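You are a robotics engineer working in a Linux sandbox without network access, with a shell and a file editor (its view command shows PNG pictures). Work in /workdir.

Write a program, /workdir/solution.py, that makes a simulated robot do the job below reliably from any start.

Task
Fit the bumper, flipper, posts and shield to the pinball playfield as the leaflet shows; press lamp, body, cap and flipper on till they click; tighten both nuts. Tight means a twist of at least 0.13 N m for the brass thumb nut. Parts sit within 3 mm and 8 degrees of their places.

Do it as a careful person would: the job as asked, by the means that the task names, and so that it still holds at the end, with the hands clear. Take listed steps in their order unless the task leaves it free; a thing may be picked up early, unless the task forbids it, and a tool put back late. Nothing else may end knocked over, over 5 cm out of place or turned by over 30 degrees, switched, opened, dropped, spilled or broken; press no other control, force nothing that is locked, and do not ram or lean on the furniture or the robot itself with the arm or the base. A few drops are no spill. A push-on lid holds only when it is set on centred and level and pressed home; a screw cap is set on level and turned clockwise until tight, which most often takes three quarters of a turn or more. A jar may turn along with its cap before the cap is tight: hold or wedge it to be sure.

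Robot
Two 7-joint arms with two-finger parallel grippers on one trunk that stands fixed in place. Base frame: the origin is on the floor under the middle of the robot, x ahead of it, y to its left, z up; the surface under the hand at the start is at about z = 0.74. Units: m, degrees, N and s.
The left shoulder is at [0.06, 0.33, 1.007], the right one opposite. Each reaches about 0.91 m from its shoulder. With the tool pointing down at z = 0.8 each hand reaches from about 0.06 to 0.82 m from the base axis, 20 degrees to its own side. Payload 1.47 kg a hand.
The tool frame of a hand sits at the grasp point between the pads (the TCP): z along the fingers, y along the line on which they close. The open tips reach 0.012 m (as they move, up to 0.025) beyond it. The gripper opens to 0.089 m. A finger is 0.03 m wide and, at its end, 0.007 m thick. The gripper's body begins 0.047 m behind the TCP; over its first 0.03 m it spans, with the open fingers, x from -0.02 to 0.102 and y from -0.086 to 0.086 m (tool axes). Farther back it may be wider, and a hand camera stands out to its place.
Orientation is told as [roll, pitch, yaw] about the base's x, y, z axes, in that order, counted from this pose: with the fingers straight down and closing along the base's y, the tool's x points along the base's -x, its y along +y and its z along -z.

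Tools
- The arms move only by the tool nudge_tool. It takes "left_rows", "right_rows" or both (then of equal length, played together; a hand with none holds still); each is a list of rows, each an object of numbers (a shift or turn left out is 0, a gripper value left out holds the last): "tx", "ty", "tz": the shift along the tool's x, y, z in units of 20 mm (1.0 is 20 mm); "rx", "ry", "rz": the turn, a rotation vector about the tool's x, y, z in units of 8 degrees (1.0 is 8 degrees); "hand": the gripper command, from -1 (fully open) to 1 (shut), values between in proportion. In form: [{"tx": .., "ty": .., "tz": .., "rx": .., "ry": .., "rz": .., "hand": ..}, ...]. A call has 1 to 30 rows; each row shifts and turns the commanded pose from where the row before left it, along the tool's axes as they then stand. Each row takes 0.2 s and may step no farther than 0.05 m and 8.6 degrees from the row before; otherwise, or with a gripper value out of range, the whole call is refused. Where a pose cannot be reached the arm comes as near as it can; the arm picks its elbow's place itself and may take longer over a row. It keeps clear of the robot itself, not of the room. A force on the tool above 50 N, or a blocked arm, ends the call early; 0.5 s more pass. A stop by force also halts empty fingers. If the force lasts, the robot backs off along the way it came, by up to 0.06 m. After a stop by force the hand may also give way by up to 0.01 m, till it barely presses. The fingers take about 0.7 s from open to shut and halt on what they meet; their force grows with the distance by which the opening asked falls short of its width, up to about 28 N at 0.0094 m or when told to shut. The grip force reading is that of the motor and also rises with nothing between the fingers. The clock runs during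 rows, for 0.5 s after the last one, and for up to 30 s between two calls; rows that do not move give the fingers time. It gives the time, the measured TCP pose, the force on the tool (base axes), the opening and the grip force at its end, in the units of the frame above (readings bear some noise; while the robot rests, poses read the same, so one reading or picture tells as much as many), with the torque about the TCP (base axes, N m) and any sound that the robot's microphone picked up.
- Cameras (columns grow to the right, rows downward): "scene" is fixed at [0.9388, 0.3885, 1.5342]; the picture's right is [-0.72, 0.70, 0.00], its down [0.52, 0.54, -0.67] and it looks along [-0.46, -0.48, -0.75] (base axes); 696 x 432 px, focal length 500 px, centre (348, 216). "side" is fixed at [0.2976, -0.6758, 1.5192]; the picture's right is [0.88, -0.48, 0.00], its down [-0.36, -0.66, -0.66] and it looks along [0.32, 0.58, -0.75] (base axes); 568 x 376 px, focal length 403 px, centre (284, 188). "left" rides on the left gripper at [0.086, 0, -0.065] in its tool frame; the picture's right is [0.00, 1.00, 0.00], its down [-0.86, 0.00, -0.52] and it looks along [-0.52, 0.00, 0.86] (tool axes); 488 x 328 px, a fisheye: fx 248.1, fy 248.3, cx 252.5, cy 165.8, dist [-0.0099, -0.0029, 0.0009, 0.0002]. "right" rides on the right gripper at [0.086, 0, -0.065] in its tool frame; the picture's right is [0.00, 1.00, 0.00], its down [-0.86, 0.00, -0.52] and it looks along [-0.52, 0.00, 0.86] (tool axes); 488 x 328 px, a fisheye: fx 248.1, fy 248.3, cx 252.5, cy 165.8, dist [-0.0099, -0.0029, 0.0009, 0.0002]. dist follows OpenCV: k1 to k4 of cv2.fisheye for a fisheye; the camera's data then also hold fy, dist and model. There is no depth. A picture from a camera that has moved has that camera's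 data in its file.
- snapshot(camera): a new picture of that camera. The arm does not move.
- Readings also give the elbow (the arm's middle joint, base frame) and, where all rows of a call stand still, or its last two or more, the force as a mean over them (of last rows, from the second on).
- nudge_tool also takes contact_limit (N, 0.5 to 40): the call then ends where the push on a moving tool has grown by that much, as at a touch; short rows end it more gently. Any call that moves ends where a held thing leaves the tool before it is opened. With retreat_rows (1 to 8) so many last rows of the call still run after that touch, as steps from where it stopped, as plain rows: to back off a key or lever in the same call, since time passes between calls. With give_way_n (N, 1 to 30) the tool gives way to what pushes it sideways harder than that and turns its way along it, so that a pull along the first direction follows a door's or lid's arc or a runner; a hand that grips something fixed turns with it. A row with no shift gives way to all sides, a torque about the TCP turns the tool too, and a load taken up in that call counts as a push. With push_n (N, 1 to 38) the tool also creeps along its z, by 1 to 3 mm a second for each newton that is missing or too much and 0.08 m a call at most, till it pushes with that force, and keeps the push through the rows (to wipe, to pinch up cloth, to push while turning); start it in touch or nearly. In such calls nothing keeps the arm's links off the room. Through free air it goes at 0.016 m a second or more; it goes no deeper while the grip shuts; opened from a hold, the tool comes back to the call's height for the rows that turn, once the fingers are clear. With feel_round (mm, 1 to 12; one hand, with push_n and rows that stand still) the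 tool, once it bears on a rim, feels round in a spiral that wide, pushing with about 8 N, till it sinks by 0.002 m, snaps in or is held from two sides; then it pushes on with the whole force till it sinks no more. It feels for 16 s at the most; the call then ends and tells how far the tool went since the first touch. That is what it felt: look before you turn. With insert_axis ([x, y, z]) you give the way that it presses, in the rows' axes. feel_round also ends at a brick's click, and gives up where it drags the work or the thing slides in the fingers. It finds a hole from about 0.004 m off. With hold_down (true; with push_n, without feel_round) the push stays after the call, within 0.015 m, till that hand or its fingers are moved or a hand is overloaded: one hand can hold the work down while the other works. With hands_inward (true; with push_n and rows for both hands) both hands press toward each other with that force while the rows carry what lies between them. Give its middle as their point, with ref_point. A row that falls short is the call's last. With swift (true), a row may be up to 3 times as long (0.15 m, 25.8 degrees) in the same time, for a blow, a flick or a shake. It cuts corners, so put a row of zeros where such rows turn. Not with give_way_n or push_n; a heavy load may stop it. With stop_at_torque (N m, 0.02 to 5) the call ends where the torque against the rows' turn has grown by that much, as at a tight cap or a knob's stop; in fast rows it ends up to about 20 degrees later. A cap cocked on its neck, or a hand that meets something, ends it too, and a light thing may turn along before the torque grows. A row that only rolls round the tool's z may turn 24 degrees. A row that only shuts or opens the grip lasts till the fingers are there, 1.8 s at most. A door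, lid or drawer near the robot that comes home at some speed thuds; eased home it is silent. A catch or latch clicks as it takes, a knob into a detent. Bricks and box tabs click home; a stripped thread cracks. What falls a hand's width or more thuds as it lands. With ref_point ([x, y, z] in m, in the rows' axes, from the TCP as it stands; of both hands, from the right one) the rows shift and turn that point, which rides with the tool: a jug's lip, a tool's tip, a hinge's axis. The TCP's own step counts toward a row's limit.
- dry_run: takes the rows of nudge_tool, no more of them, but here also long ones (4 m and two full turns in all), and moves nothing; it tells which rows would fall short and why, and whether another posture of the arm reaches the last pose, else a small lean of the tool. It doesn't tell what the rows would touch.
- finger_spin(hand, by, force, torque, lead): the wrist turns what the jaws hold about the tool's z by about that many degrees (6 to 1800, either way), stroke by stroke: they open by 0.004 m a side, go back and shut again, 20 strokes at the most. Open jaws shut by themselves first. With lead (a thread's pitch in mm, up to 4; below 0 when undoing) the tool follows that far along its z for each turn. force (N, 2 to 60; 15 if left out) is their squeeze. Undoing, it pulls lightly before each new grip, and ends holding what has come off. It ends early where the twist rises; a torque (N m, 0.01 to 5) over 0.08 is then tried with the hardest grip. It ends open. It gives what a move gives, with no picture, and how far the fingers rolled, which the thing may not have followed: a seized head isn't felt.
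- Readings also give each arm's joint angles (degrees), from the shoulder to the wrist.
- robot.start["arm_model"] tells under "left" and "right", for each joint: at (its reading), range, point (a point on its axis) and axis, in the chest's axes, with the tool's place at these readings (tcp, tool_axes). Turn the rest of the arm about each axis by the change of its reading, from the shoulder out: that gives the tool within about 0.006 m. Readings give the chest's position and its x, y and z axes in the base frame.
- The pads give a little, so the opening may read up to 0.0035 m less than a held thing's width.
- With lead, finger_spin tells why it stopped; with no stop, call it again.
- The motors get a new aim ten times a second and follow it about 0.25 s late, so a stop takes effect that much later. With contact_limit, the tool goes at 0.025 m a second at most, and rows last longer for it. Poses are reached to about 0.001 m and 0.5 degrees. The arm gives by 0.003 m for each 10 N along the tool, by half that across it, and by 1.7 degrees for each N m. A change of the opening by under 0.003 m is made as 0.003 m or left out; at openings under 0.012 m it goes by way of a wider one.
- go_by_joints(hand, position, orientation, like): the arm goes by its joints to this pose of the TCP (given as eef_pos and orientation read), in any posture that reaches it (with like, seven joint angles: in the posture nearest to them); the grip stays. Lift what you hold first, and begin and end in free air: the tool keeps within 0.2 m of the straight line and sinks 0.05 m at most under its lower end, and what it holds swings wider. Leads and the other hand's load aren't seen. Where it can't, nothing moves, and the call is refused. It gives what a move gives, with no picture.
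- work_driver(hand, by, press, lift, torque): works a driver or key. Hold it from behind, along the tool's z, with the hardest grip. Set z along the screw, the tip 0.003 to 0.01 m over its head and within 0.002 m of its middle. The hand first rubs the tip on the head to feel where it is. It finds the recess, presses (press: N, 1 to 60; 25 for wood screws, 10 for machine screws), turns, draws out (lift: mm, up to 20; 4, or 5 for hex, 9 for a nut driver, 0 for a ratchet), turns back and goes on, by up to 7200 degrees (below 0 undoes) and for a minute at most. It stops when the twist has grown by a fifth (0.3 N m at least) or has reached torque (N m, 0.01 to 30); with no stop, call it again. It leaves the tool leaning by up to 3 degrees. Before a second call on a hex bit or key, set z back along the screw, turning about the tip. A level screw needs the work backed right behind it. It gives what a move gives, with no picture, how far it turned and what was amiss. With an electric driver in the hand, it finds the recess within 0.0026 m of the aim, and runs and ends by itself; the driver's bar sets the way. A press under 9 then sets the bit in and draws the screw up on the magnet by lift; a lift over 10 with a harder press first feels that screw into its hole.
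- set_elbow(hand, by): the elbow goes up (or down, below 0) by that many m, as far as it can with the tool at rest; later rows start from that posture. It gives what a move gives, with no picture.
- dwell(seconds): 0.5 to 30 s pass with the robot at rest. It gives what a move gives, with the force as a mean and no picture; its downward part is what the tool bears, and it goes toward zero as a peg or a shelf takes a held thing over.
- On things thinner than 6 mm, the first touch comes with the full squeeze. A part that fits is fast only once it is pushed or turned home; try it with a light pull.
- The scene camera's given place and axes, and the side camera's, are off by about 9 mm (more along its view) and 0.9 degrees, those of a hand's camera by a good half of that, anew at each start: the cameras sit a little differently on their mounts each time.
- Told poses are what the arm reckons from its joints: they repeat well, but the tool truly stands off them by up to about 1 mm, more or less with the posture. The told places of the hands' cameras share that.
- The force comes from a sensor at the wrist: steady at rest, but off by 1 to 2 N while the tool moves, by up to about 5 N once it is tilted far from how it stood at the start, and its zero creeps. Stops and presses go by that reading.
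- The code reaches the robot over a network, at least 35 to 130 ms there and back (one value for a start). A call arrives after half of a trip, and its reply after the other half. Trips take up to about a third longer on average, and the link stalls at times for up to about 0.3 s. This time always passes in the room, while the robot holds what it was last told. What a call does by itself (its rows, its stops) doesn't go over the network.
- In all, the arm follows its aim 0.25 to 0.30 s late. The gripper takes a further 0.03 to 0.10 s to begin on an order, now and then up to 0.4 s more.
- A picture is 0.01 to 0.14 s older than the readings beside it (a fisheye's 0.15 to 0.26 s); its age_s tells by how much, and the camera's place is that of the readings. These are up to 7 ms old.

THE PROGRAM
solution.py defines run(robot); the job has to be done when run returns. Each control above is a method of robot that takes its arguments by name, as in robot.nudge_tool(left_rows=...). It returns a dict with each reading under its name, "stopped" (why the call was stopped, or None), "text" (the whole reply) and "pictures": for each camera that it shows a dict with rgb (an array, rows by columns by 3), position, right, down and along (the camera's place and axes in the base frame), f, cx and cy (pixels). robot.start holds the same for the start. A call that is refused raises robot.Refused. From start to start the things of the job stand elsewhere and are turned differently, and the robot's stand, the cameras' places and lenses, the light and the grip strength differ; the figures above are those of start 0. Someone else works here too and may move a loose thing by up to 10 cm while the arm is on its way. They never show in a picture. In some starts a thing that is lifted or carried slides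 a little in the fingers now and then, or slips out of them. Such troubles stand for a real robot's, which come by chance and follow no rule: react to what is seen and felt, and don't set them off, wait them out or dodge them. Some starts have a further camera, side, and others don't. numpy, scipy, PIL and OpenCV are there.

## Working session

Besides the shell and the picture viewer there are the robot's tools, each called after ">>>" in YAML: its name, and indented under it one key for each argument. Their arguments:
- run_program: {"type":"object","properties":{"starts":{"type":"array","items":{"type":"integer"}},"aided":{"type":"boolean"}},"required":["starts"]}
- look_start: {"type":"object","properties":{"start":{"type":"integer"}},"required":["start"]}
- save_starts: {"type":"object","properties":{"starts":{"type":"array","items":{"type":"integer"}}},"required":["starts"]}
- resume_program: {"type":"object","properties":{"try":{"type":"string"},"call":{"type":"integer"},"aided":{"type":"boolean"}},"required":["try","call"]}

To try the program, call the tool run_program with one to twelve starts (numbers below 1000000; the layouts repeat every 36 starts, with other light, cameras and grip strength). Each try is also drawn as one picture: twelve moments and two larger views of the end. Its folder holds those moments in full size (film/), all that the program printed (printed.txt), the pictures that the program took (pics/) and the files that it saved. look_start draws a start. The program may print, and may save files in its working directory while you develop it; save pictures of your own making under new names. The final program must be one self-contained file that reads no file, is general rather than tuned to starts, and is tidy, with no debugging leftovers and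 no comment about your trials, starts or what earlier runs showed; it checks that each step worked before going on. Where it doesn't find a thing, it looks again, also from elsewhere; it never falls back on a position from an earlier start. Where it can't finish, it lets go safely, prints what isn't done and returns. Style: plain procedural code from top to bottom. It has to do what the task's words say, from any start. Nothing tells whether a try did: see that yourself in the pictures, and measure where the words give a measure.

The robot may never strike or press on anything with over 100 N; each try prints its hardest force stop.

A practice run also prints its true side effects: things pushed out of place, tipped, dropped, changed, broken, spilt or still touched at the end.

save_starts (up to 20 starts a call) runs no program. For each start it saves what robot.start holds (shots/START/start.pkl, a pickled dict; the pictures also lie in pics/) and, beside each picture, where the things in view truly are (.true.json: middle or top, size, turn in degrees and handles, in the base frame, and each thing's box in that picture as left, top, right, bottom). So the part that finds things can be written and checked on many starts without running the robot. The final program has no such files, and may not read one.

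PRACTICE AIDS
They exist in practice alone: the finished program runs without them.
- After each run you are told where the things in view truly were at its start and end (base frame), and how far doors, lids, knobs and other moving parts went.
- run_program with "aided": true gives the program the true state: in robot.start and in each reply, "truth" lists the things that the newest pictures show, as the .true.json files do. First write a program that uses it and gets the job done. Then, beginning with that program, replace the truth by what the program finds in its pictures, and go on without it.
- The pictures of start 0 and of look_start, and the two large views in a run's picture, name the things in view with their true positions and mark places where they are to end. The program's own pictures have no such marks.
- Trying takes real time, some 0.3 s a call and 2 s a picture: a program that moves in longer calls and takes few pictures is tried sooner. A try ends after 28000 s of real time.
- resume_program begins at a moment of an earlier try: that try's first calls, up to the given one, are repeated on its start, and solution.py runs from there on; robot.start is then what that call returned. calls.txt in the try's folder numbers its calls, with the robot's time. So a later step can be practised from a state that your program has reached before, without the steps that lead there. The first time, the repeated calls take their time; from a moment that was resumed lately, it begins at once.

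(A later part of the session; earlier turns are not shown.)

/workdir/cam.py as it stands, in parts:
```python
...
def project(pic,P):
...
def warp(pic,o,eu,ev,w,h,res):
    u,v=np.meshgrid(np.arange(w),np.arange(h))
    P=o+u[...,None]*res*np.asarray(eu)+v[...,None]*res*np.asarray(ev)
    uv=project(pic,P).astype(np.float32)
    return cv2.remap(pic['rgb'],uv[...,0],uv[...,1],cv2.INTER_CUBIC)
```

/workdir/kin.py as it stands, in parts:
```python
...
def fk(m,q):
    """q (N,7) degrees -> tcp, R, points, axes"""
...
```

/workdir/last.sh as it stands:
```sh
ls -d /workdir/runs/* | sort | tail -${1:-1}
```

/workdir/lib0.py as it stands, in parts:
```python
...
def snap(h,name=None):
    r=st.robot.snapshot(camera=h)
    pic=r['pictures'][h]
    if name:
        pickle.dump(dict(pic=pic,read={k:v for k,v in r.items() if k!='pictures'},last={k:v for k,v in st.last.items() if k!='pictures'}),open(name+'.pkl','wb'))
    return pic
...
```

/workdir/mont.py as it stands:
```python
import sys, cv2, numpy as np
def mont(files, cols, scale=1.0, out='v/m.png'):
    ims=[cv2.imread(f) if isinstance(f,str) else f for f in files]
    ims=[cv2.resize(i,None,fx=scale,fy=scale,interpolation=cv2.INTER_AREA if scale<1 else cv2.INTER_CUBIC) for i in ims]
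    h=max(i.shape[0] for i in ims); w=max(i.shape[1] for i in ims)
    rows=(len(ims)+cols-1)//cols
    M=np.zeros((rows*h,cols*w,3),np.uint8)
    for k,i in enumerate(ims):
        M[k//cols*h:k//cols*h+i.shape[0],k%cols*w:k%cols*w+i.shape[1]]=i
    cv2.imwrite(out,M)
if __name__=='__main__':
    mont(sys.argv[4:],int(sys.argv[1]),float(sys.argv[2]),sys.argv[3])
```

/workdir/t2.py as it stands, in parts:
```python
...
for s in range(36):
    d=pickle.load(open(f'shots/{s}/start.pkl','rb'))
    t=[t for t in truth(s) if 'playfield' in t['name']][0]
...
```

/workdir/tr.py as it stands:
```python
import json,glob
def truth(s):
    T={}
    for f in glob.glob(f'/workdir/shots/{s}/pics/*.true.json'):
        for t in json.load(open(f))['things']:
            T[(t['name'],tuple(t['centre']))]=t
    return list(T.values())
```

```bash
cd /workdir; cat $(./last.sh)/printed.txt | head -62 | cut -c1-220
```

```text
goj left [0.35 0.45 1.05] ike 0.0000 err [0.2 0.1 0. ] [-0.  -0.1  0.2] q [-22. -32.  -0. 133.   0.  80.  38.] dq [ 0.7  0.1 -0.6  0.  -0.2 -0.1  0.4] dt 4.3 None
goj right [ 0.569 -0.1    0.931] ike 0.0000 err [-0.1  0.  -0.6] [-0.1 -0.1 -0.1] q [ 25.   7.  -0. 122.  -3.  31.   7.] dq [ 0.8  0.  -0.8  0.2 -0.2 -0.2  0.3] dt 3.5 None
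clock: 7.8
left_eef_pos: [0.35, 0.4499, 1.0501]
left_orientation: [0.1, 0.0, -119.9]
left_force: [-0.1, 0.0, -0.1]
left_ft_torque: [0.01, -0.02, 0.02]
left_opening: 0.0889
left_finger_force: 0.1
left_joint angles: [-21.8, -32.5, -0.6, 132.9, -0.2, 79.6, 37.9]
left_elbow: [-0.0449, 0.2889, 1.282]
right_eef_pos: [0.5688, -0.1002, 0.9309]
right_orientation: [0.1, 20.1, -160.1]
right_force: [0.2, 0.0, 0.0]
right_ft_torque: [-0.01, 0.03, -0.01]
right_opening: 0.0889
right_finger_force: 0.0
right_joint angles: [25.6, 6.9, -0.9, 122.1, -3.2, 31.1, 7.2]
right_elbow: [0.139, -0.2928, 1.2919]
chest position: [0.0001, -0.0, 1.007]
chest axes: [[1.0, 0.0, 0.0], [0.0, 1.0, 0.0], [0.0, 0.0, 1.0]]
  settled [-0.1  0.1 -0.1] [-0.1 -0.3  0. ] [0.2, 0.0, 0.0] [0.0, 0.04, 0.0]
  real 4.91855001449585 1.5867149829864502 1.2277514934539795
goj right [ 0.568 -0.101  0.881] ike 0.0000 err [-0.2 -0.6  0.1] [-0.1 -0.3 -0.1] q [ 25.  12.  -0. 125.  -4.  23.   8.] dq [ 0.7 -0.1 -0.7  0.2 -0.1 -0.2  0.1] dt 1.1 None
  settled [-0.3 -0.5  0.3] [-0.1 -0.3  0. ] [0.5, -0.1, 0.1] [0.01, 0.07, 0.02]
  real 1.2171666622161865 1.335137128829956 0.8740973472595215
goj right [ 0.61  -0.136  0.881] ike 0.0000 err [ 0.1 -0.1  0. ] [ 0.1 -0.  -0.1] q [ 13.  21.   2. 107.  25.  46. -82.] dq [-1.   0.1  1.1 -0.  -0.4 -0.1  0.3] dt 2.8 None
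  settled [-0.3 -0.   0. ] [ 0.1 -0.  -0.1] [-0.1, 0.0, 0.0] [-0.01, -0.02, -0.03]
  real 3.332096576690674 1.6202616691589355 0.8159756660461426
goj right [ 0.629 -0.091  0.893] ike 0.0000 err [ 0.  -0.6  0.2] [-0.1 -0.  -0.1] q [  23.   32.   -0.   85.    0.   63. -117.] dq [ 0.5 -0.1 -0.8  0.   0.4  0.  -0.2] dt 1.5 None
  settled [-0.1  0.5  0. ] [-0.1 -0.  -0. ] [0.1, -0.1, -0.1] [0.02, 0.01, 0.0]
  real 1.5831098556518555 0.7752044200897217 1.0035686492919922
goj right [ 0.633 -0.082  0.893] ike 0.0000 err [ 0.4  0.  -0.6] [0.  0.  0.1] q [  23.   34.    0.   82.    0.   64. -157.] dq [ 0.2  0.1 -0.3 -0.1  0.1 -0.1 -0.1] dt 1.6 None
  settled [ 0.5 -0.1 -0.3] [-0.  -0.1 -0.1] [-0.1, -0.1, 0.0] [0.02, -0.02, -0.01]
  real 2.5199038982391357 1.8492496013641357 0.9463598728179932
goj right [ 0.577 -0.047  0.881] ike 0.0000 err [-0.2 -0.1  0.2] [ 0.3  0.  -0. ] q [ 36.  24.  -1. 102. -24.  51.  90.] dq [ 1.8 -0.1 -2.2  0.2  1.3 -0.5 -0.8] dt 5.7 None
  settled [-0.1 -0.1  0.2] [ 0.3  0.  -0. ] [0.3, -0.1, -0.2] [0.0, 0.03, 0.0]
  real 8.57519268989563 0.9903426170349121 0.8198697566986084
goj right [ 0.619 -0.047  0.889] ike 0.0000 err [-0.3  0.1  0.6] [-0.1  0.  -0.1] q [ 30.  39.  -0.  74.  -9.  72. 123.] dq [-0.3  0.   0.6 -0.  -0.4  0.1  0.3] dt 1.5 None
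  settled [-0.4  0.   0.4] [-0.1 -0.1  0.1] [-0.1, -0.3, -0.1] [0.04, -0.01, 0.0]
  real 1.1826226711273193 1.4735517501831055 0.943352222442627
goj right [ 0.554 -0.036  0.84 ] ike 0.0000 err [-0.3 -0.4 -0.2] [-0.  -0.2 -0.1] q [ 44.  20. -20. 128. -55.  -3.  63.] dq [ 1.8  0.2 -1.9  0.1  0.  -0.5  0.4] dt 2.5 None
  settled [-0.3  0.1 -0.2] [-0.  -0.2 -0.2] [0.7, -0.1, -0.4] [0.02, 0.06, 0.03]
  real 2.9277000427246094 1.5531141757965088 0.8956034183502197
goj right [ 0.554 -0.176  0.84 ] ike 0.0000 err [-0.1 -0.5 -0.1] [-0.1 -0.   0.1] q [  3.  12.  16. 146.   7. -12. -10.] dq [  7.3  -0.1 -12.4  -0.4 -23.7   0.   20.5] dt 2.2 None
  settled [ 0.2 -0.   0.1] [-0.1 -0.   0.1] [0.5, 0.0, -0.4] [0.0, 0.04, 0.02]
  real 2.6407828330993652 1.3785994052886963 0.9241900444030762
goj right [ 0.599 -0.184  0.84 ] ike 0.0000 err [ 0.4 -1.3 -0.2] [ 0. -0.  0.] q [  1.  17.  19. 136.  25.  -9. -30.] dq [-1.   0.  -0.2  0.4 -5.5 -0.2  4.5] dt 1.6 None
  settled [ 0.  -0.3  0. ] [-0.  -0.1  0. ] [0.7, -0.1, -0.3] [0.01, 0.07, 0.02]
  real 2.196146011352539 1.5851612091064453 0.7970619201660156
goj right [ 0.519 -0.184  0.84 ] ike 0.0000 err [-0.2  0.2  0.4] [-0.1 -0.2  0.2] q [  7.   7.   8. 153.  -9. -14.   4.] dq [-0.6 -0.1  1.   0.2  1.7 -0.3 -1.5] dt 1.6 None
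  settled [-0.1 -0.1  0. ] [-0.1 -0.2  0.1] [0.5, -0.3, -0.5] [0.03, 0.03, 0.02]
  real 2.2363579273223877 1.2380433082580566 0.8640279769897461
goj right [ 0.579 -0.034  0.84 ] ike 0.0000 err [ 0.7 -0.2  0. ] [0.1 0.1 0. ] q [ 41.  23. -17. 125. -40.  -3.  49.] dq [-0.6  0.   0.8  0.   1.3  0.1 -1.3] dt 1.7 None
  settled [ 0.5 -0.2  0. ] [0.2 0.2 0.1] [0.6, -0.3, -0.5] [0.03, 0.04, 0.05]
  real 2.0224123001098633 1.5297901630401611 0.8760170936584473
goj right [ 0.519 -0.034  0.84 ] ike 0.0000 err [0.2 0.1 0.3] [0.2 0.1 0.1] q [ 41.  16. -15. 130. -77.   0.  85.] dq [-0.3 -0.   0.2  0.1  0.6 -0.2 -0.5] dt 1.7 None
  settled [ 0.   0.1 -0.1] [0.2 0.2 0.1] [0.5, -0.3, -0.6] [0.04, 0.02, 0.02]
  real 2.174452543258667 1.1196131706237793 0.8816249370574951
goj right [ 0.559 -0.104  0.84 ] ike 0.0000 err [ 0.1 -0.1  0.2] [0.3 0.  0.2] q [ 40.  16. -20. 138. -23. -10.  27.] dq [-1.9 -0.2  2.8  0.4  5.  -0.2 -4.8] dt 2.1 None
  settled [ 0.2 -0.3 -0.1] [ 0.3 -0.   0.2] [0.6, -0.3, -0.6] [0.05, 0.03, 0.03]
  real 3.1215338706970215 1.734670877456665 0.865645170211792
```

```bash
cd /workdir; cat > show.py <<'E'
import sys,pickle,cv2
from mont import mont
ims=[]
for f in sys.argv[3:]:
    im=pickle.load(open(f,'rb'))['pic']['rgb'][...,::-1].copy() if f.endswith('pkl') else cv2.imread(f)
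    cv2.putText(im,f.split('/')[-1].split('.')[0],(3,12),0,.4,(255,255,255)); ims.append(im)
mont(ims,int(sys.argv[1]),float(sys.argv[2]))
E
D=runs/005_start0; python3 show.py 4 1 $D/a{0,1,2,4,6,7,8,9,11}.pkl $D/g{2,4,6}.pkl
```

```text
(no output)
```

View /workdir/v/m.png

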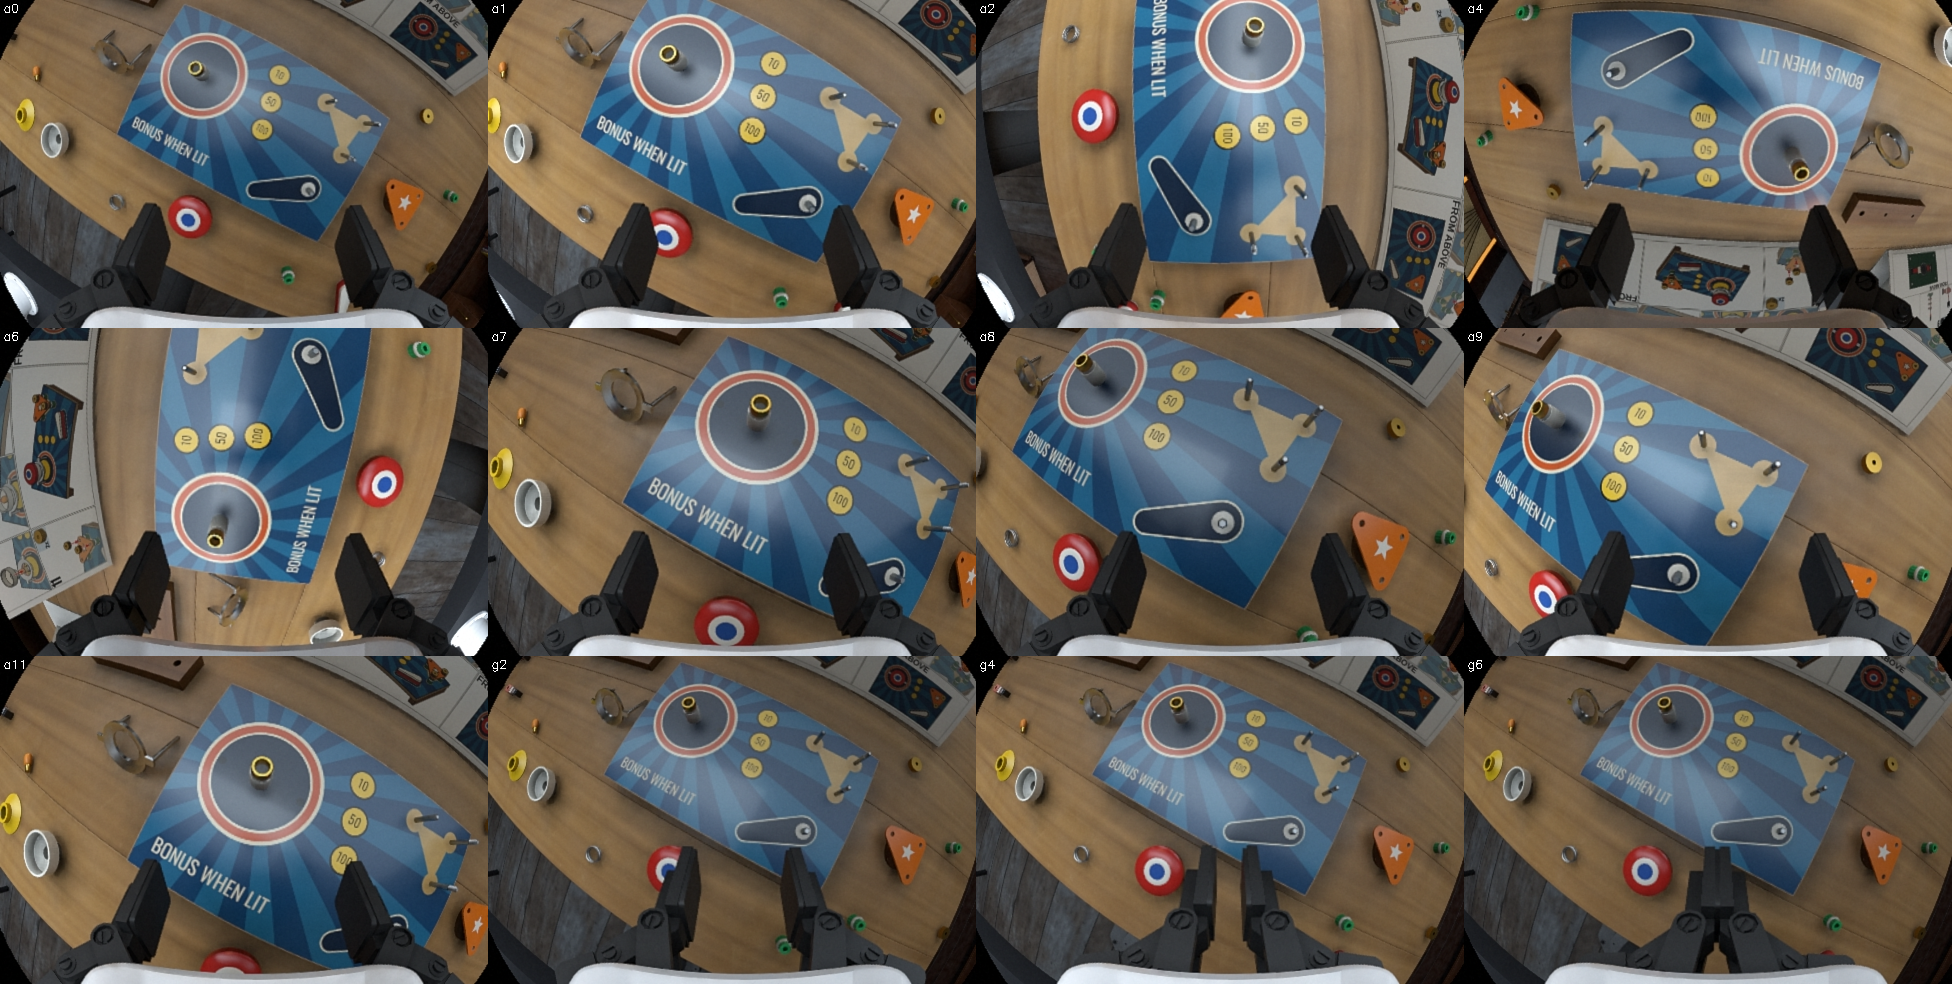

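```bash
cd /workdir; cat > t4.py <<'E'
from cam import *
import pickle
from mont import mont
c=np.array([0.619,-0.082,0.772]);a=np.radians(-98); ex=np.array([np.cos(a),np.sin(a),0]); ey=np.array([-np.sin(a),np.cos(a),0])
ims=[]
for k in (13,9):
    pic=pickle.load(open(f'runs/005_start0/a{k}.pkl','rb'))['pic']
    im=warp(pic,c-0.15*ex+0.1*ey,ex,-ey,1200,800,0.00025)[...,::-1].copy()
    for x in range(0,1201,40): cv2.line(im,(x,0),(x,8 if x%200 else 20),(255,255,255))
    for y in range(0,801,40): cv2.line(im,(0,y),(8 if y%200 else 20,y),(255,255,255))
    ims.append(im)
mont(ims,1,1,'v/m.png')
E
python3 t4.py
```

```text
(no output)
```

View /workdir/v/m.png

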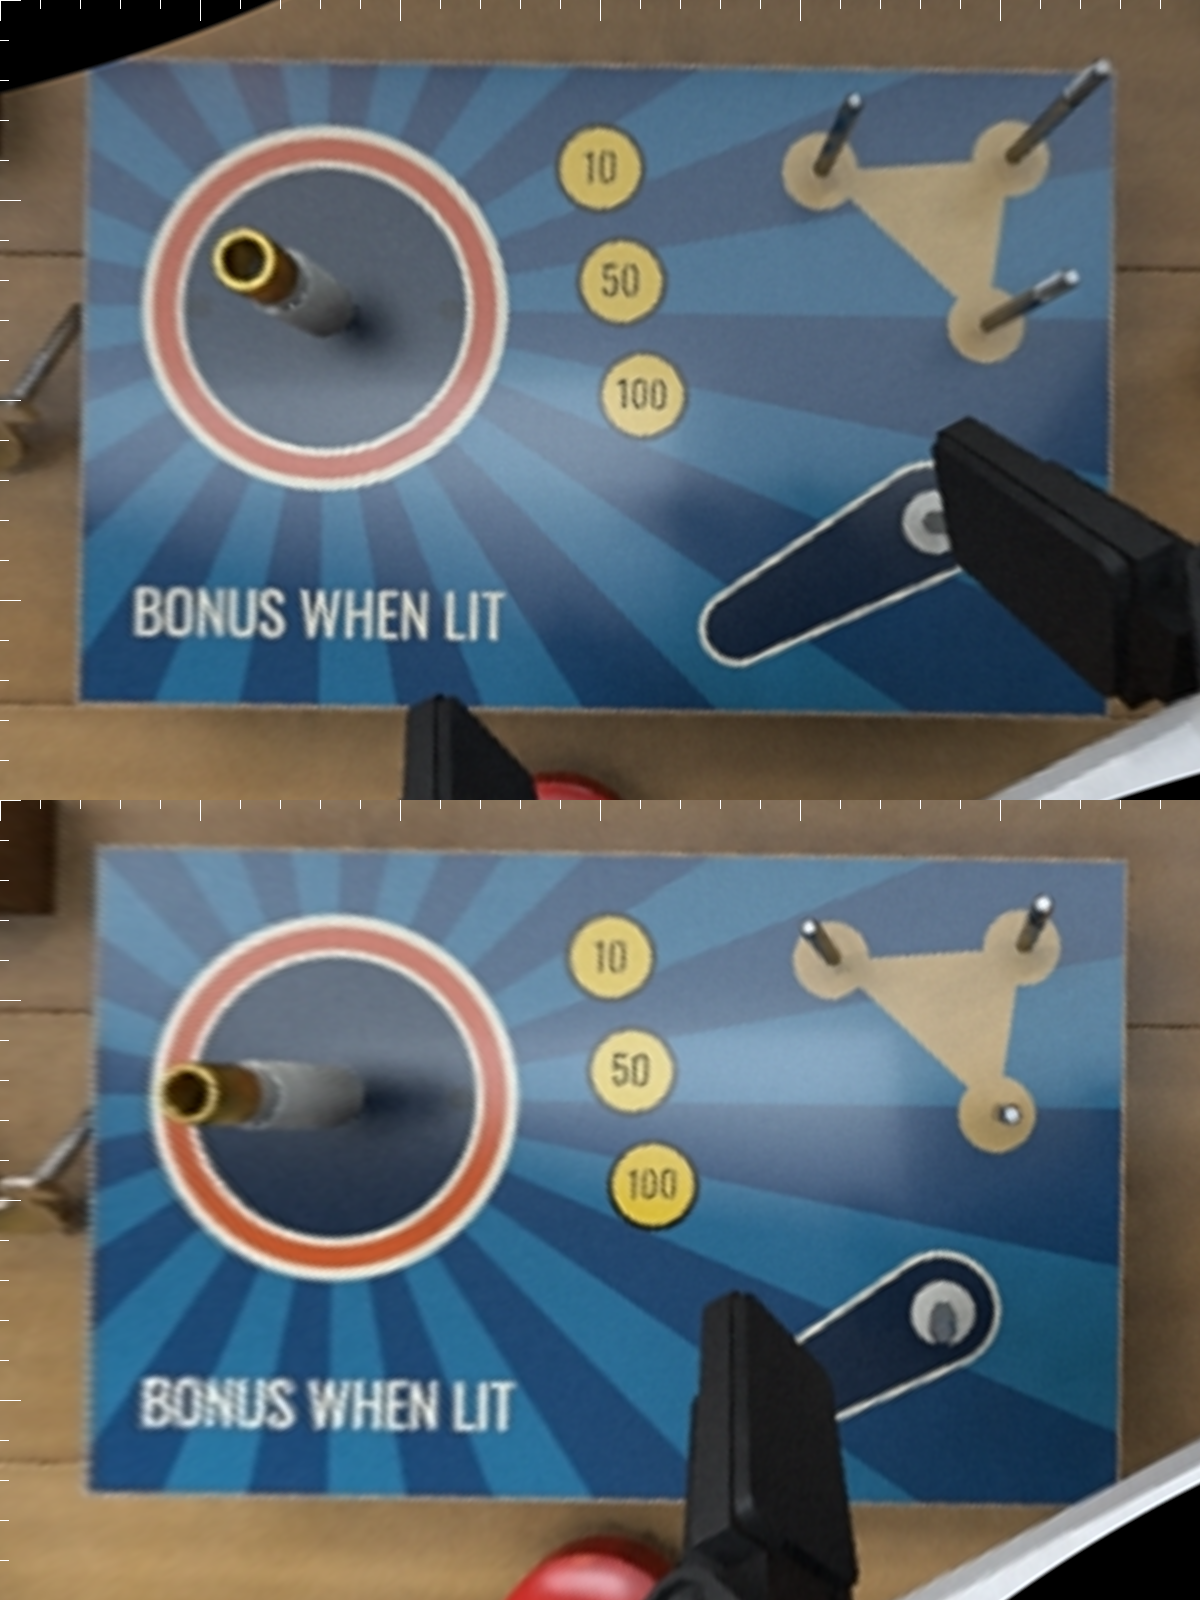

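```bash
cd /workdir; cat > t5.py <<'E'
from cam import *
from tr import *
import pickle,sys
from mont import mont
ims=[]
for s,c in [(8,'side'),(11,'side'),(20,'side'),(28,'side'),(32,'side'),(33,'side'),(31,'side'),(29,'side'),(21,'side')]:
    d=pickle.load(open(f'shots/{s}/start.pkl','rb'))
    c=max(('side','scene'),key=lambda c:len(json.load(open(f'shots/{s}/pics/000_{c}.true.json'))['things']))
    im=d['pictures'][c]['rgb'][...,::-1].copy()
    im=cv2.resize(im,(640,int(640*im.shape[0]/im.shape[1])))
    cv2.putText(im,str(s),(3,15),0,.5,(0,255,255))
    ims.append(im)
mont(ims,3,1,'v/m.png')
E
python3 t5.py
```

```text
(no output)
```

View /workdir/v/m.png

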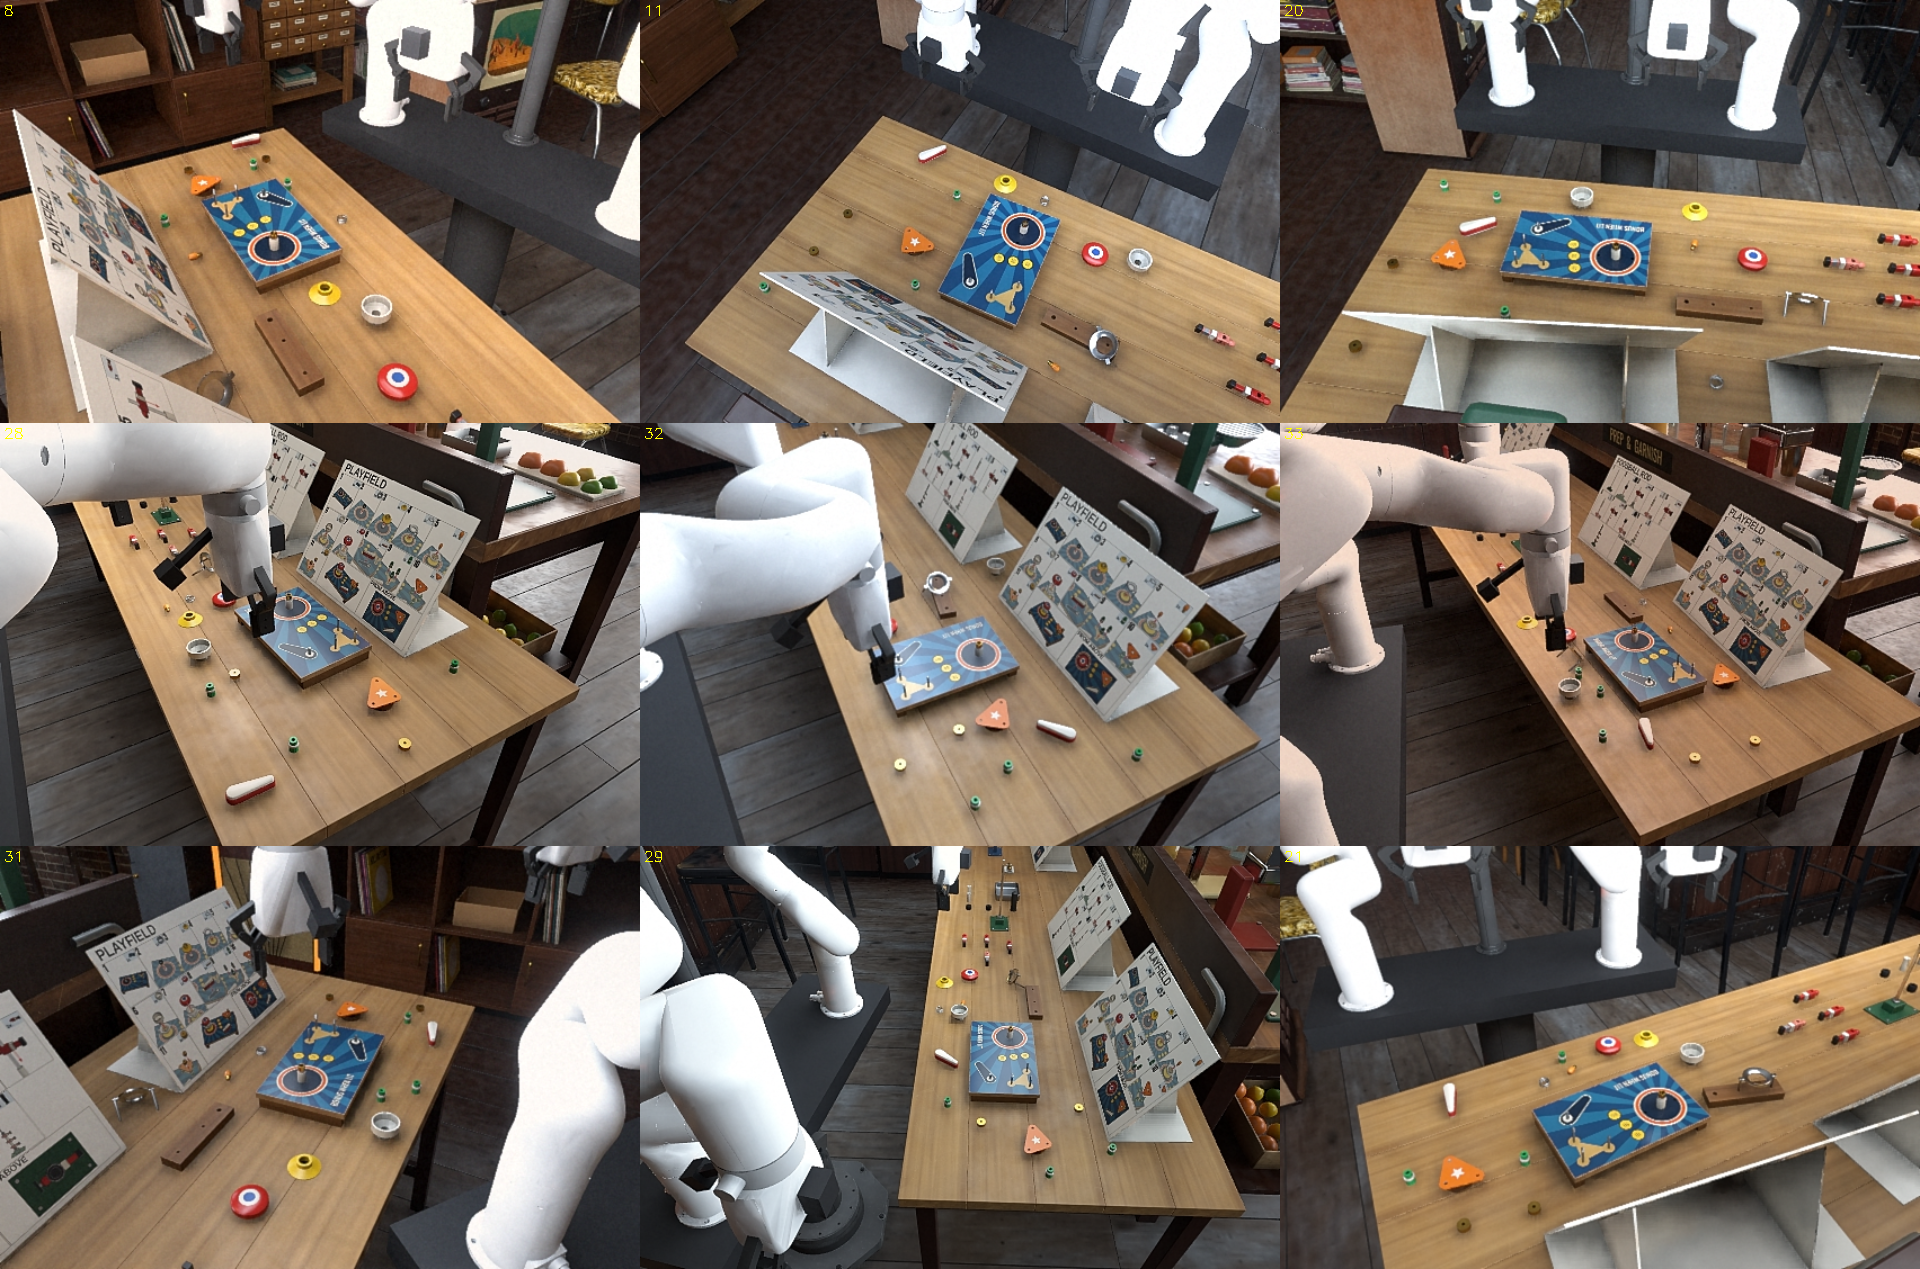

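```bash
cd /workdir; cat > t6.py <<'E'
# rough per-view 6-dof alignment, then mosaic
from cam import *
import pickle
from scipy.spatial.transform import Rotation as Rot
from scipy.optimize import least_squares
np.set_printoptions(precision=3,suppress=True,linewidth=200)
c=np.array([0.619,-0.082,0.764]);a=np.radians(-98); ex=np.array([np.cos(a),np.sin(a),0]); ey=np.array([-np.sin(a),np.cos(a),0])
pic=pickle.load(open(f'runs/005_start0/a13.pkl','rb'))['pic']
# polar profile around the bumper
im=warp(pic,c-0.15*ex+0.1*ey,ex,-ey,1200,800,0.00025)
cv2.imwrite('v/m.png',im[...,::-1])
g=im.astype(np.float32)
sc=(0.1536+0.008)/0.1536
from scipy.ndimage import map_coordinates, gaussian_filter1d
best=None
def prof(cx,cy,r):
    t=np.radians(np.arange(0,360,0.25)); return np.stack([map_coordinates(g[...,k],[cy-r*np.sin(t),cx+r*np.cos(t)],order=1) for k in range(3)],-1)
for cx in np.arange(300,340,1.):
  for cy in np.arange(280,330,1.):
    v=prof(cx,cy,188)[::8,0].mean()-prof(cx,cy,196)[::8,0].mean()
    if best is None or v>best[0]: best=(v,cx,cy)
print(best); _,cx,cy=best
p=np.mean([prof(cx,cy,r)[:,1] for r in range(205,240,3)],0)
d=gaussian_filter1d(p,3,order=1,mode='wrap')
from scipy.signal import find_peaks
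print('up',find_peaks(d,height=0.5,distance=40)[0]/4); print('down',find_peaks(-d,height=0.5,distance=40)[0]/4)
for r in range(140,200,2): print(r/4,np.median(prof(cx,cy,r),0).round(),end='; ')
E
python3 t6.py
```

```text
(np.float32(99.775795), np.float64(309.0), np.float64(298.0))
up [ 21.5   44.    66.5   89.   111.75 134.5  157.   179.25 201.5  224.   246.75 269.   291.75 314.   336.5  359.  ]
down [ 10.    32.5   55.    77.5  100.25 123.   145.5  168.   190.25 212.75 235.   257.75 280.25 302.75 325.25 347.75]
35.0 [ 85.  94. 106.]; 35.5 [ 88.  96. 104.]; 36.0 [103. 109. 115.]; 36.5 [132. 137. 139.]; 37.0 [167. 169. 167.]; 37.5 [198. 192. 184.]; 38.0 [209. 196. 188.]; 38.5 [205. 183. 172.]; 39.0 [191. 157. 145.]; 39.5 [179. 133. 121.]; 40.0 [174. 120. 108.]; 40.5 [176. 116. 104.]; 41.0 [179. 115. 103.]; 41.5 [180. 115. 103.]; 42.0 [181. 115. 104.]; 42.5 [180. 115. 103.]; 43.0 [177. 115. 102.]; 43.5 [174. 118. 105.]; 44.0 [177. 131. 117.]; 44.5 [189. 154. 140.]; 45.0 [202. 177. 164.]; 45.5 [210. 195. 182.]; 46.0 [213. 204. 194.]; 46.5 [209. 207. 199.]; 47.0 [198. 202. 198.]; 47.5 [172. 182. 184.]; 48.0 [136. 153. 162.]; 48.5 [109. 128. 144.]; 49.0 [ 95. 119. 139.]; 49.5 [ 91. 118. 142.]; 
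```

```bash
cd /workdir; cat > t7.py <<'E'
from cam import *
import pickle,sys
from scipy.spatial.transform import Rotation as Rot
from scipy.optimize import least_squares
from scipy.ndimage import gaussian_filter1d
np.set_printoptions(precision=3,suppress=True,linewidth=200)
def circ(c,r,n,a0=0,a1=360):
    t=np.radians(np.linspace(a0,a1,n,endpoint=False)); d=np.c_[np.cos(t),np.sin(t)]
    return np.array(c)+r*d,d
names='bx by r_in r_out d1x d1y d2x d2y d3x d3y rd Ax Ay Bx By Cx Cy rp fx fy tx ty rf rt rayoff'.split()
M0=np.array([-70,20,37,48, 0.8,57,6.5,27.5,12,-2,10.7, 58,56,108,60,102,16,10, 88,-36,37,-64,15,9,0.])
def model(M):
    m=dict(zip(names,M)); P=[];N=[];K=[]
    def add(pn,k): P.append(pn[0]);N.append(pn[1]);K.extend([k]*len(pn[0]))
    b=np.array([m['bx'],m['by']])
    add(circ(b,m['r_in'],60),0); add(circ(b,m['r_out'],72),1)
    for i in '123': add(circ((m[f'd{i}x'],m[f'd{i}y']),m['rd'],20),2)
    add(circ((m['Ax'],m['Ay']),m['rp'],14,30,300),2); add(circ((m['Bx'],m['By']),m['rp'],14,-75,165),2); add(circ((m['Cx'],m['Cy']),m['rp'],14,160,420),2)
    f=np.array([m['fx'],m['fy']]); t=np.array([m['tx'],m['ty']]); L=np.linalg.norm(t-f); a=np.degrees(np.arctan2(*(t-f)[::-1])); h=np.degrees(np.arccos((m['rf']-m['rt'])/L))
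    add(circ(f,m['rf'],16,a+h,a+360-h),3); add(circ(t,m['rt'],10,a-h,a+h),3)
    for s in (1,-1):
        n=np.array([np.cos(np.radians(a+s*h)),np.sin(np.radians(a+s*h))]); u=np.linspace(0,1,14)[:,None]
        add(((f+m['rf']*n)*(1-u)+(t+m['rt']*n)*u,np.tile(n,(14,1))),3)
    for k in range(32):
        a=np.radians(k*11.25+m['rayoff']); d=np.array([np.cos(a),np.sin(a)]); n=np.array([-d[1],d[0]])*(1 if k%2==0 else -1)
        r=np.arange(53,230,5.)[:,None]; p0=np.array([-70,20])+r*np.array([np.cos(np.radians(k*11.25)),np.sin(np.radians(k*11.25))])
        ok=(abs(p0[:,0])<130)&(abs(p0[:,1])<80)&~((p0[:,0]<-20)&(abs(p0[:,1]+60)<12))
        for c,rr in [((1,57),15),((6,27),15),((12,-2),15),((58,56),14),((108,60),14),((102,16),14),((90,45),26),((88,-36),19),((70,-46),18),((54,-55),16),((37,-64),14)]:
            ok&=np.hypot(*(p0-c).T)>rr
        if ok.any(): add(((b+r*d)[ok],np.tile(n,(ok.sum(),1))),4)
    for n,h,w in [((1,0),135,80),((-1,0),135,80),((0,1),85,130),((0,-1),85,130)]:
        n=np.array(n,float); u=np.arange(-w,w+1,8.)[:,None]
        add((n*h+u*np.array([-n[1],n[0]]),np.tile(n,(len(u),1))),5)
    P=np.concatenate(P)/1000;N=np.concatenate(N)
    return np.c_[P,0*P[:,0]],np.c_[N,0*N[:,0]],np.array(K)
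COL=np.array([[1,.8,.6],[-1,-.8,-.5],[-1,-.7,0],[1,1,.8],[.2,1,1],[1,0,-1]],float); COL/=np.linalg.norm(COL,axis=1,keepdims=True)
def search(pic,P,N,K,reach):
    uv=project(pic,P); T=np.cross([0,0,1],N); t=project(pic,P+1e-4*T)-uv; t/=np.linalg.norm(t,axis=1,keepdims=True)
    n=np.c_[-t[:,1],t[:,0]]; n*=np.sign(((project(pic,P+1e-4*N)-uv)*n).sum(1))[:,None]
    s=np.arange(-reach-3,reach+3.01,0.25)
    xy=(uv[:,None,None]+s[None,:,None,None]*n[:,None,None]+np.array([-1.5,-.5,.5,1.5])[None,None,:,None]*t[:,None,None]).astype(np.float32)
    v=cv2.remap(pic['rgb'].astype(np.float32),xy[...,0].reshape(len(P),-1),xy[...,1].reshape(len(P),-1),cv2.INTER_LINEAR).reshape(len(P),len(s),4,3).mean(2)
    pr=np.einsum('nsc,nc->ns',v,COL[K])
    g=gaussian_filter1d(pr,3,axis=1,order=1)*4
    g[K==3]=-gaussian_filter1d(pr[K==3],4,axis=1,order=2)*16
    g=g[:,12:-12]; s=s[12:-12]
    i=g[:,1:-1].argmax(1)+1; r=np.arange(len(P)); a,b,c=g[r,i-1],g[r,i],g[r,i+1]
    ok=(b>=a)&(b>=c)&(b>2)&(uv[:,0]>8)&(uv[:,0]<480)&(uv[:,1]>8)&(uv[:,1]<300)&(v.max(2).min(1)>45)
    off=s[i]+0.25*0.5*(a-c)/(a-2*b+c-1e-9)
    return uv+off[:,None]*n,n,ok,b
def setcam(pic,x):
    M=np.array([pic['right'],pic['down'],pic['along']]); M=Rot.from_matrix(M).as_matrix()@Rot.from_rotvec(x[3:]).as_matrix().T
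    return dict(pic,position=pic['position']+x[:3],right=M[0],down=M[1],along=M[2])
def toboard(pic,c,a):
    R=Rot.from_euler('z',a,degrees=True).as_matrix()
    return dict(pic,position=(pic['position']-c)@R,right=pic['right']@R,down=pic['down']@R,along=pic['along']@R)
def track(pic,M,reaches=(9,6,4,2,2)):
    P,N,K=model(M)
    for reach in reaches:
        u,n,ok,b=search(pic,P,N,K,reach)
        if reach>5: ok&=K!=4
        ok&=K!=5 if reach<3 else True
        f=lambda x:((project(setcam(pic,x),P[ok])-u[ok])*n[ok]).sum(1)
        r=least_squares(f,np.zeros(6),loss='cauchy',f_scale=reach/6,x_scale=[.001]*3+[.005]*3); pic=setcam(pic,r.x)
    return pic,u,n,ok,r.fun
if __name__=='__main__':
    D=[pickle.load(open(f'runs/005_start0/a{k}.pkl','rb')) for k in range(14)]
    pics=[toboard(d['pic'],np.array([0.619,-0.082,0.764]),-98.4) for d in D]
    M=M0.copy()
    for rnd in range(3):
        obs=[]
        for k in range(14):
            pics[k],u,n,ok,res=track(pics[k],M,(9,6,4,3) if rnd==0 else (3,2))
            P,N,K=model(M); u,n,ok,b=search(pics[k],P,N,K,3 if rnd==0 else 2); obs.append((u,n,ok))
            print(k,ok.sum(),np.median(abs(res)).round(3),end='; ')
        def f(x):
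            P,N,K=model(x[:len(M)])
            return np.concatenate([((project(setcam(p,x[len(M)+6*k:][:6]),P[ok])-u[ok])*n[ok]).sum(1) for k,(p,(u,n,ok)) in enumerate(zip(pics,obs))])
        r=least_squares(f,np.r_[M,np.zeros(6*14)],loss='cauchy',f_scale=0.3,x_scale=[1]*len(M)+([.001]*3+[.005]*3)*14,max_nfev=12)
        M=r.x[:len(M)]; pics=[setcam(p,r.x[len(M)+6*k:][:6]) for k,p in enumerate(pics)]
        print(); print({a:round(float(b),2) for a,b in zip(names,M)})
    pickle.dump((M,pics),open('v/t7.pkl','wb'))
E
time python3 t7.py
```

```text
0 596 0.286; 1 583 0.233; 2 517 0.309; 3 609 0.25; 4 626 0.315; 5 578 0.205; 6 542 0.177; 7 556 0.235; 8 555 0.248; 9 548 0.215; 10 487 0.413; 11 526 0.233; 12 575 0.274; 13 558 0.228; 
{'bx': -71.77, 'by': 19.83, 'r_in': 37.07, 'r_out': 48.29, 'd1x': 0.4, 'd1y': 57.91, 'd2x': 6.44, 'd2y': 27.92, 'd3x': 12.5, 'd3y': -2.08, 'rd': 10.4, 'Ax': 58.62, 'Ay': 57.78, 'Bx': 108.71, 'By': 61.92, 'Cx': 102.58, 'Cy': 17.78, 'rp': 9.83, 'fx': 88.4, 'fy': -34.25, 'tx': 38.97, 'ty': -62.72, 'rf': 14.92, 'rt': 9.18, 'rayoff': -0.08}
0 591 0.09; 1 593 0.11; 2 519 0.105; 3 612 0.127; 4 630 0.119; 5 597 0.115; 6 562 0.11; 7 557 0.121; 8 598 0.121; 9 577 0.123; 10 499 0.123; 11 530 0.131; 12 581 0.117; 13 578 0.124; 
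{'bx': -72.32, 'by': 19.66, 'r_in': 36.96, 'r_out': 48.15, 'd1x': -0.3, 'd1y': 57.78, 'd2x': 5.74, 'd2y': 27.8, 'd3x': 11.78, 'd3y': -2.19, 'rd': 10.46, 'Ax': 58.03, 'Ay': 57.89, 'Bx': 108.39, 'By': 62.02, 'Cx': 102.31, 'Cy': 17.83, 'rp': 10.06, 'fx': 88.12, 'fy': -34.2, 'tx': 37.6, 'ty': -63.12, 'rf': 14.91, 'rt': 9.33, 'rayoff': -0.06}
0 591 0.088; 1 594 0.081; 2 519 0.079; 3 613 0.113; 4 629 0.107; 5 596 0.074; 6 561 0.087; 7 557 0.111; 8 597 0.087; 9 577 0.092; 10 498 0.084; 11 530 0.112; 12 581 0.102; 13 576 0.093; 
{'bx': -72.33, 'by': 19.62, 'r_in': 36.95, 'r_out': 48.14, 'd1x': -0.33, 'd1y': 57.76, 'd2x': 5.72, 'd2y': 27.78, 'd3x': 11.76, 'd3y': -2.21, 'rd': 10.45, 'Ax': 58.0, 'Ay': 57.88, 'Bx': 108.35, 'By': 62.02, 'Cx': 102.28, 'Cy': 17.84, 'rp': 10.06, 'fx': 88.11, 'fy': -34.19, 'tx': 37.58, 'ty': -63.13, 'rf': 14.91, 'rt': 9.33, 'rayoff': -0.05}
real	0m15.195s
user	0m19.364s
sys	0m0.226s
```

```bash
cd /workdir; cat > t8.py <<'E'
from t7 import *
from lib0 import ori
import kin
for s in (0,1,2,3,4,5):
    d=pickle.load(open(f'shots/{s}/start.pkl','rb'))
    for h in('left','right'):
        p=d['pictures'][h]; m=kin.model(d,h); R=m['tool']
        print(s,h,p['rgb'].shape,p['f'],p['fy'],p['cx'],p['cy'],p['dist'],1000*(p['position']-d[h+'_eef_pos'])@R,1000*p['along']@R,1000*p['right']@R)
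M=np.array([-72,20,36.85,48, 0,58,6,28,12,-2,10.42, 58,58,108,62,102,18,10.02, 88,-34,37.77,-63,14.87,9.3,0.])
_,pics=pickle.load(open('v/t7.pkl','rb'))
D=[pickle.load(open(f'runs/005_start0/a{k}.pkl','rb')) for k in range(14)]
def T(p):
    t=np.eye(4); t[:3,:3]=Rot.from_matrix(np.array([p['right'],p['down'],p['along']]).T).as_matrix(); t[:3,3]=p['position']; return t
def X(x):
    t=np.eye(4); t[:3,:3]=Rot.from_rotvec(x[3:]).as_matrix(); t[:3,3]=x[:3]; return t
meas=[]
for p in pics:
    p,u,n,ok,res=track(p,M,(2,2)); meas.append(T(p)); print(np.median(abs(res)).round(3),end=' ')
print()
told=[T(d['pic']) for d in D]
m=kin.model(pickle.load(open(f'shots/0/start.pkl','rb')),'right')
def TT(q):
    t,R,_,_=kin.fk(m,q); o=np.eye(4); o[:3,:3]=R[0]; o[:3,3]=t[0]; return o
Q=[np.array(d['last']['right_joint angles']) for d in D]
def f(x,jo):
    B=X(np.r_[x[6:9],0,0,x[9]]); out=[]
    for a,b,q in zip(told,meas,Q):
        if jo: a=TT(q+x[10:17])@np.linalg.inv(TT(q))@a
        E=a@X(x[:6])@np.linalg.inv(b)   # board pose seen
        out.append(np.r_[(E[:3,3]-B[:3,3])*1000,np.degrees(Rot.from_matrix(E[:3,:3]@B[:3,:3].T).as_rotvec())*3])
    return np.r_[np.ravel(out),x[10:]*1]
for jo in (0,1):
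    r=least_squares(f,np.r_[np.zeros(6),0.619,-0.082,0.764,np.radians(-98.4),np.zeros(7)],args=(jo,))
    print(r.x[:3]*1000,np.degrees(r.x[3:6]),r.x[6:9]*1000,np.degrees(r.x[9]),r.x[10:]); print(r.fun[:-7].reshape(-1,6)/[1,1,1,3,3,3])
E
time python3 t8.py
```

```text
0 left (328, 488, 3) 248.1 248.3 252.5 165.8 [-0.0099 -0.0029  0.0009  0.0002] [ 86.4939  -0.8804 -63.7086] [-518.0147    0.9301  855.4517] [   1.5    1000.0005   -0.1002]
0 right (328, 488, 3) 248.1 248.3 252.5 165.8 [-0.0099 -0.0029  0.0009  0.0002] [ 86.4427   0.2595 -63.778 ] [-518.0302    0.7795  855.4663] [  1.4001 999.9999  -0.1012]
1 left (328, 488, 3) 248.1 248.3 252.5 165.8 [-0.0099 -0.0029  0.0009  0.0002] [ 86.6666  -0.6804 -63.4118] [-517.0603    0.846   855.9813] [   1.599  1000.0164    0.0036]
1 right (328, 488, 3) 248.1 248.3 252.5 165.8 [-0.0099 -0.0029  0.0009  0.0002] [ 86.4064  -0.01   -64.0914] [-516.786     0.7801  856.1478] [   1.5999 1000.0021    0.1002]
2 left (328, 488, 3) 248.1 248.3 252.5 165.8 [-0.0099 -0.0029  0.0009  0.0002] [ 86.5194  -0.821  -63.3746] [-517.7569    0.094   855.5451] [  -1.3996 1000.0004   -0.9004]
2 right (328, 488, 3) 248.1 248.3 252.5 165.8 [-0.0099 -0.0029  0.0009  0.0002] [ 86.4074   0.4551 -64.0912] [-517.886     0.1273  855.4481] [  -1.6999 1000.0054   -1.2003]
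3 left (328, 488, 3) 248.1 248.3 252.5 165.8 [-0.0099 -0.0029  0.0009  0.0002] [ 86.6505  -0.9237 -63.3306] [-516.6854   -1.5111  856.1871] [  -1.4007 1000.0004    0.7988]
3 right (328, 488, 3) 248.1 248.3 252.5 165.8 [-0.0099 -0.0029  0.0009  0.0002] [ 86.5064   0.1109 -63.8913] [-516.8856   -0.9214  856.048 ] [  -1.1    1000.0004    0.4999]
4 left (328, 488, 3) 248.1 248.3 252.5 165.8 [-0.0099 -0.0029  0.0009  0.0002] [ 86.5094  -0.979  -63.7207] [-517.3041   -0.3918  855.8256] [   0.9017 1000.0005    0.9999]
4 right (328, 488, 3) 248.1 248.3 252.5 165.8 [-0.0099 -0.0029  0.0009  0.0002] [ 88.0303   0.326  -63.1967] [-517.5595   -0.1313  855.6701] [   0.8003 1000.0011    0.5986]
5 left (328, 488, 3) 248.1 248.3 252.5 165.8 [-0.0099 -0.0029  0.0009  0.0002] [ 86.4811  -0.7382 -63.5265] [-516.6433    0.1973  856.2554] [   0.3999 1000.0004   -0.1001]
5 right (328, 488, 3) 248.1 248.3 252.5 165.8 [-0.0099 -0.0029  0.0009  0.0002] [ 86.2807  -0.1829 -64.226 ] [-516.8431    0.3093  856.1553] [   0.3999 1000.0001   -0.2001]
0.102 0.117 0.119 0.157 0.141 0.102 0.106 0.138 0.114 0.11 0.111 0.137 0.145 0.134 
[ -0.9413   5.1342 -11.1344] [ 0.2085  0.2475 -0.7505] [618.9094 -82.2637 773.5062] -98.04740750297786 [0. 0. 0. 0. 0. 0. 0.]
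[[ 0.4567  0.1888 -0.6995  0.1733  0.0539 -0.0092]
 [ 0.2016 -0.1672 -0.0938  0.1493 -0.0535 -0.0179]
 [-0.0449 -0.1717 -0.3977  0.2045 -0.3025 -0.0303]
 [ 0.0878 -0.2223 -0.0164  0.3087  0.1959  0.027 ]
 [ 0.091   0.2281  0.0297  0.249   0.2457  0.0829]
 [ 0.1031 -0.2164 -0.2846  0.3278  0.064   0.0113]
 [-0.0267  0.2242 -0.4674  0.3184 -0.018  -0.0195]
 [ 0.0211 -0.559   0.6904  0.0041  0.154  -0.0252]
 [-0.1046  0.5099 -0.0819  0.0894  0.0056  0.0213]
 [-0.8738  0.4107 -0.1597  0.0861 -0.0649 -0.05  ]
 [ 0.0815  0.7196  0.056   0.0212  0.0906  0.0554]
 [-0.1578 -0.434   0.5915  0.0239  0.1757 -0.0493]
 [ 0.1995 -0.243   0.6289 -0.0337  0.0936  0.0123]
 [-0.0345 -0.2677  0.2043  0.0448  0.0064 -0.0087]]
[ -0.6965   5.1059 -11.2097] [ 0.1987  0.1953 -0.5996] [620.1654 -84.7398 773.7834] -98.41289187178563 [-0.     -0.0007 -0.2334 -0.0221 -0.0558  0.0091  0.0403]
[[ 0.4868  0.1003 -0.7154  0.1462  0.0315 -0.0366]
 [ 0.2381 -0.2439 -0.1147  0.1094 -0.0813 -0.0368]
 [-0.0171 -0.3207 -0.7093  0.0793 -0.3082 -0.0406]
 [ 0.1796 -0.2127 -0.0943  0.1731  0.0834  0.0247]
 [ 0.0753  0.2707 -0.0412  0.1243  0.1501  0.0826]
 [ 0.1765 -0.3279  0.0025  0.2552 -0.0493 -0.0014]
 [-0.0948  0.184  -0.3039  0.1629 -0.1327 -0.0139]
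 [-0.0968 -0.521   0.8691 -0.0013  0.1077 -0.0138]
 [-0.0412  0.5679 -0.207   0.0998  0.0153  0.0282]
 [-0.7947  0.5607 -0.3869  0.0771 -0.0519 -0.0373]
 [ 0.1616  0.7795 -0.027   0.0569  0.1062  0.061 ]
 [-0.2972 -0.3253  0.7368  0.007   0.1308 -0.0339]
 [ 0.075  -0.3501  0.692  -0.0322  0.0578  0.0156]
 [-0.0511 -0.1615  0.2992  0.0512 -0.0139  0.0025]]
real	0m1.570s
user	0m1.676s
sys	0m0.112s
```

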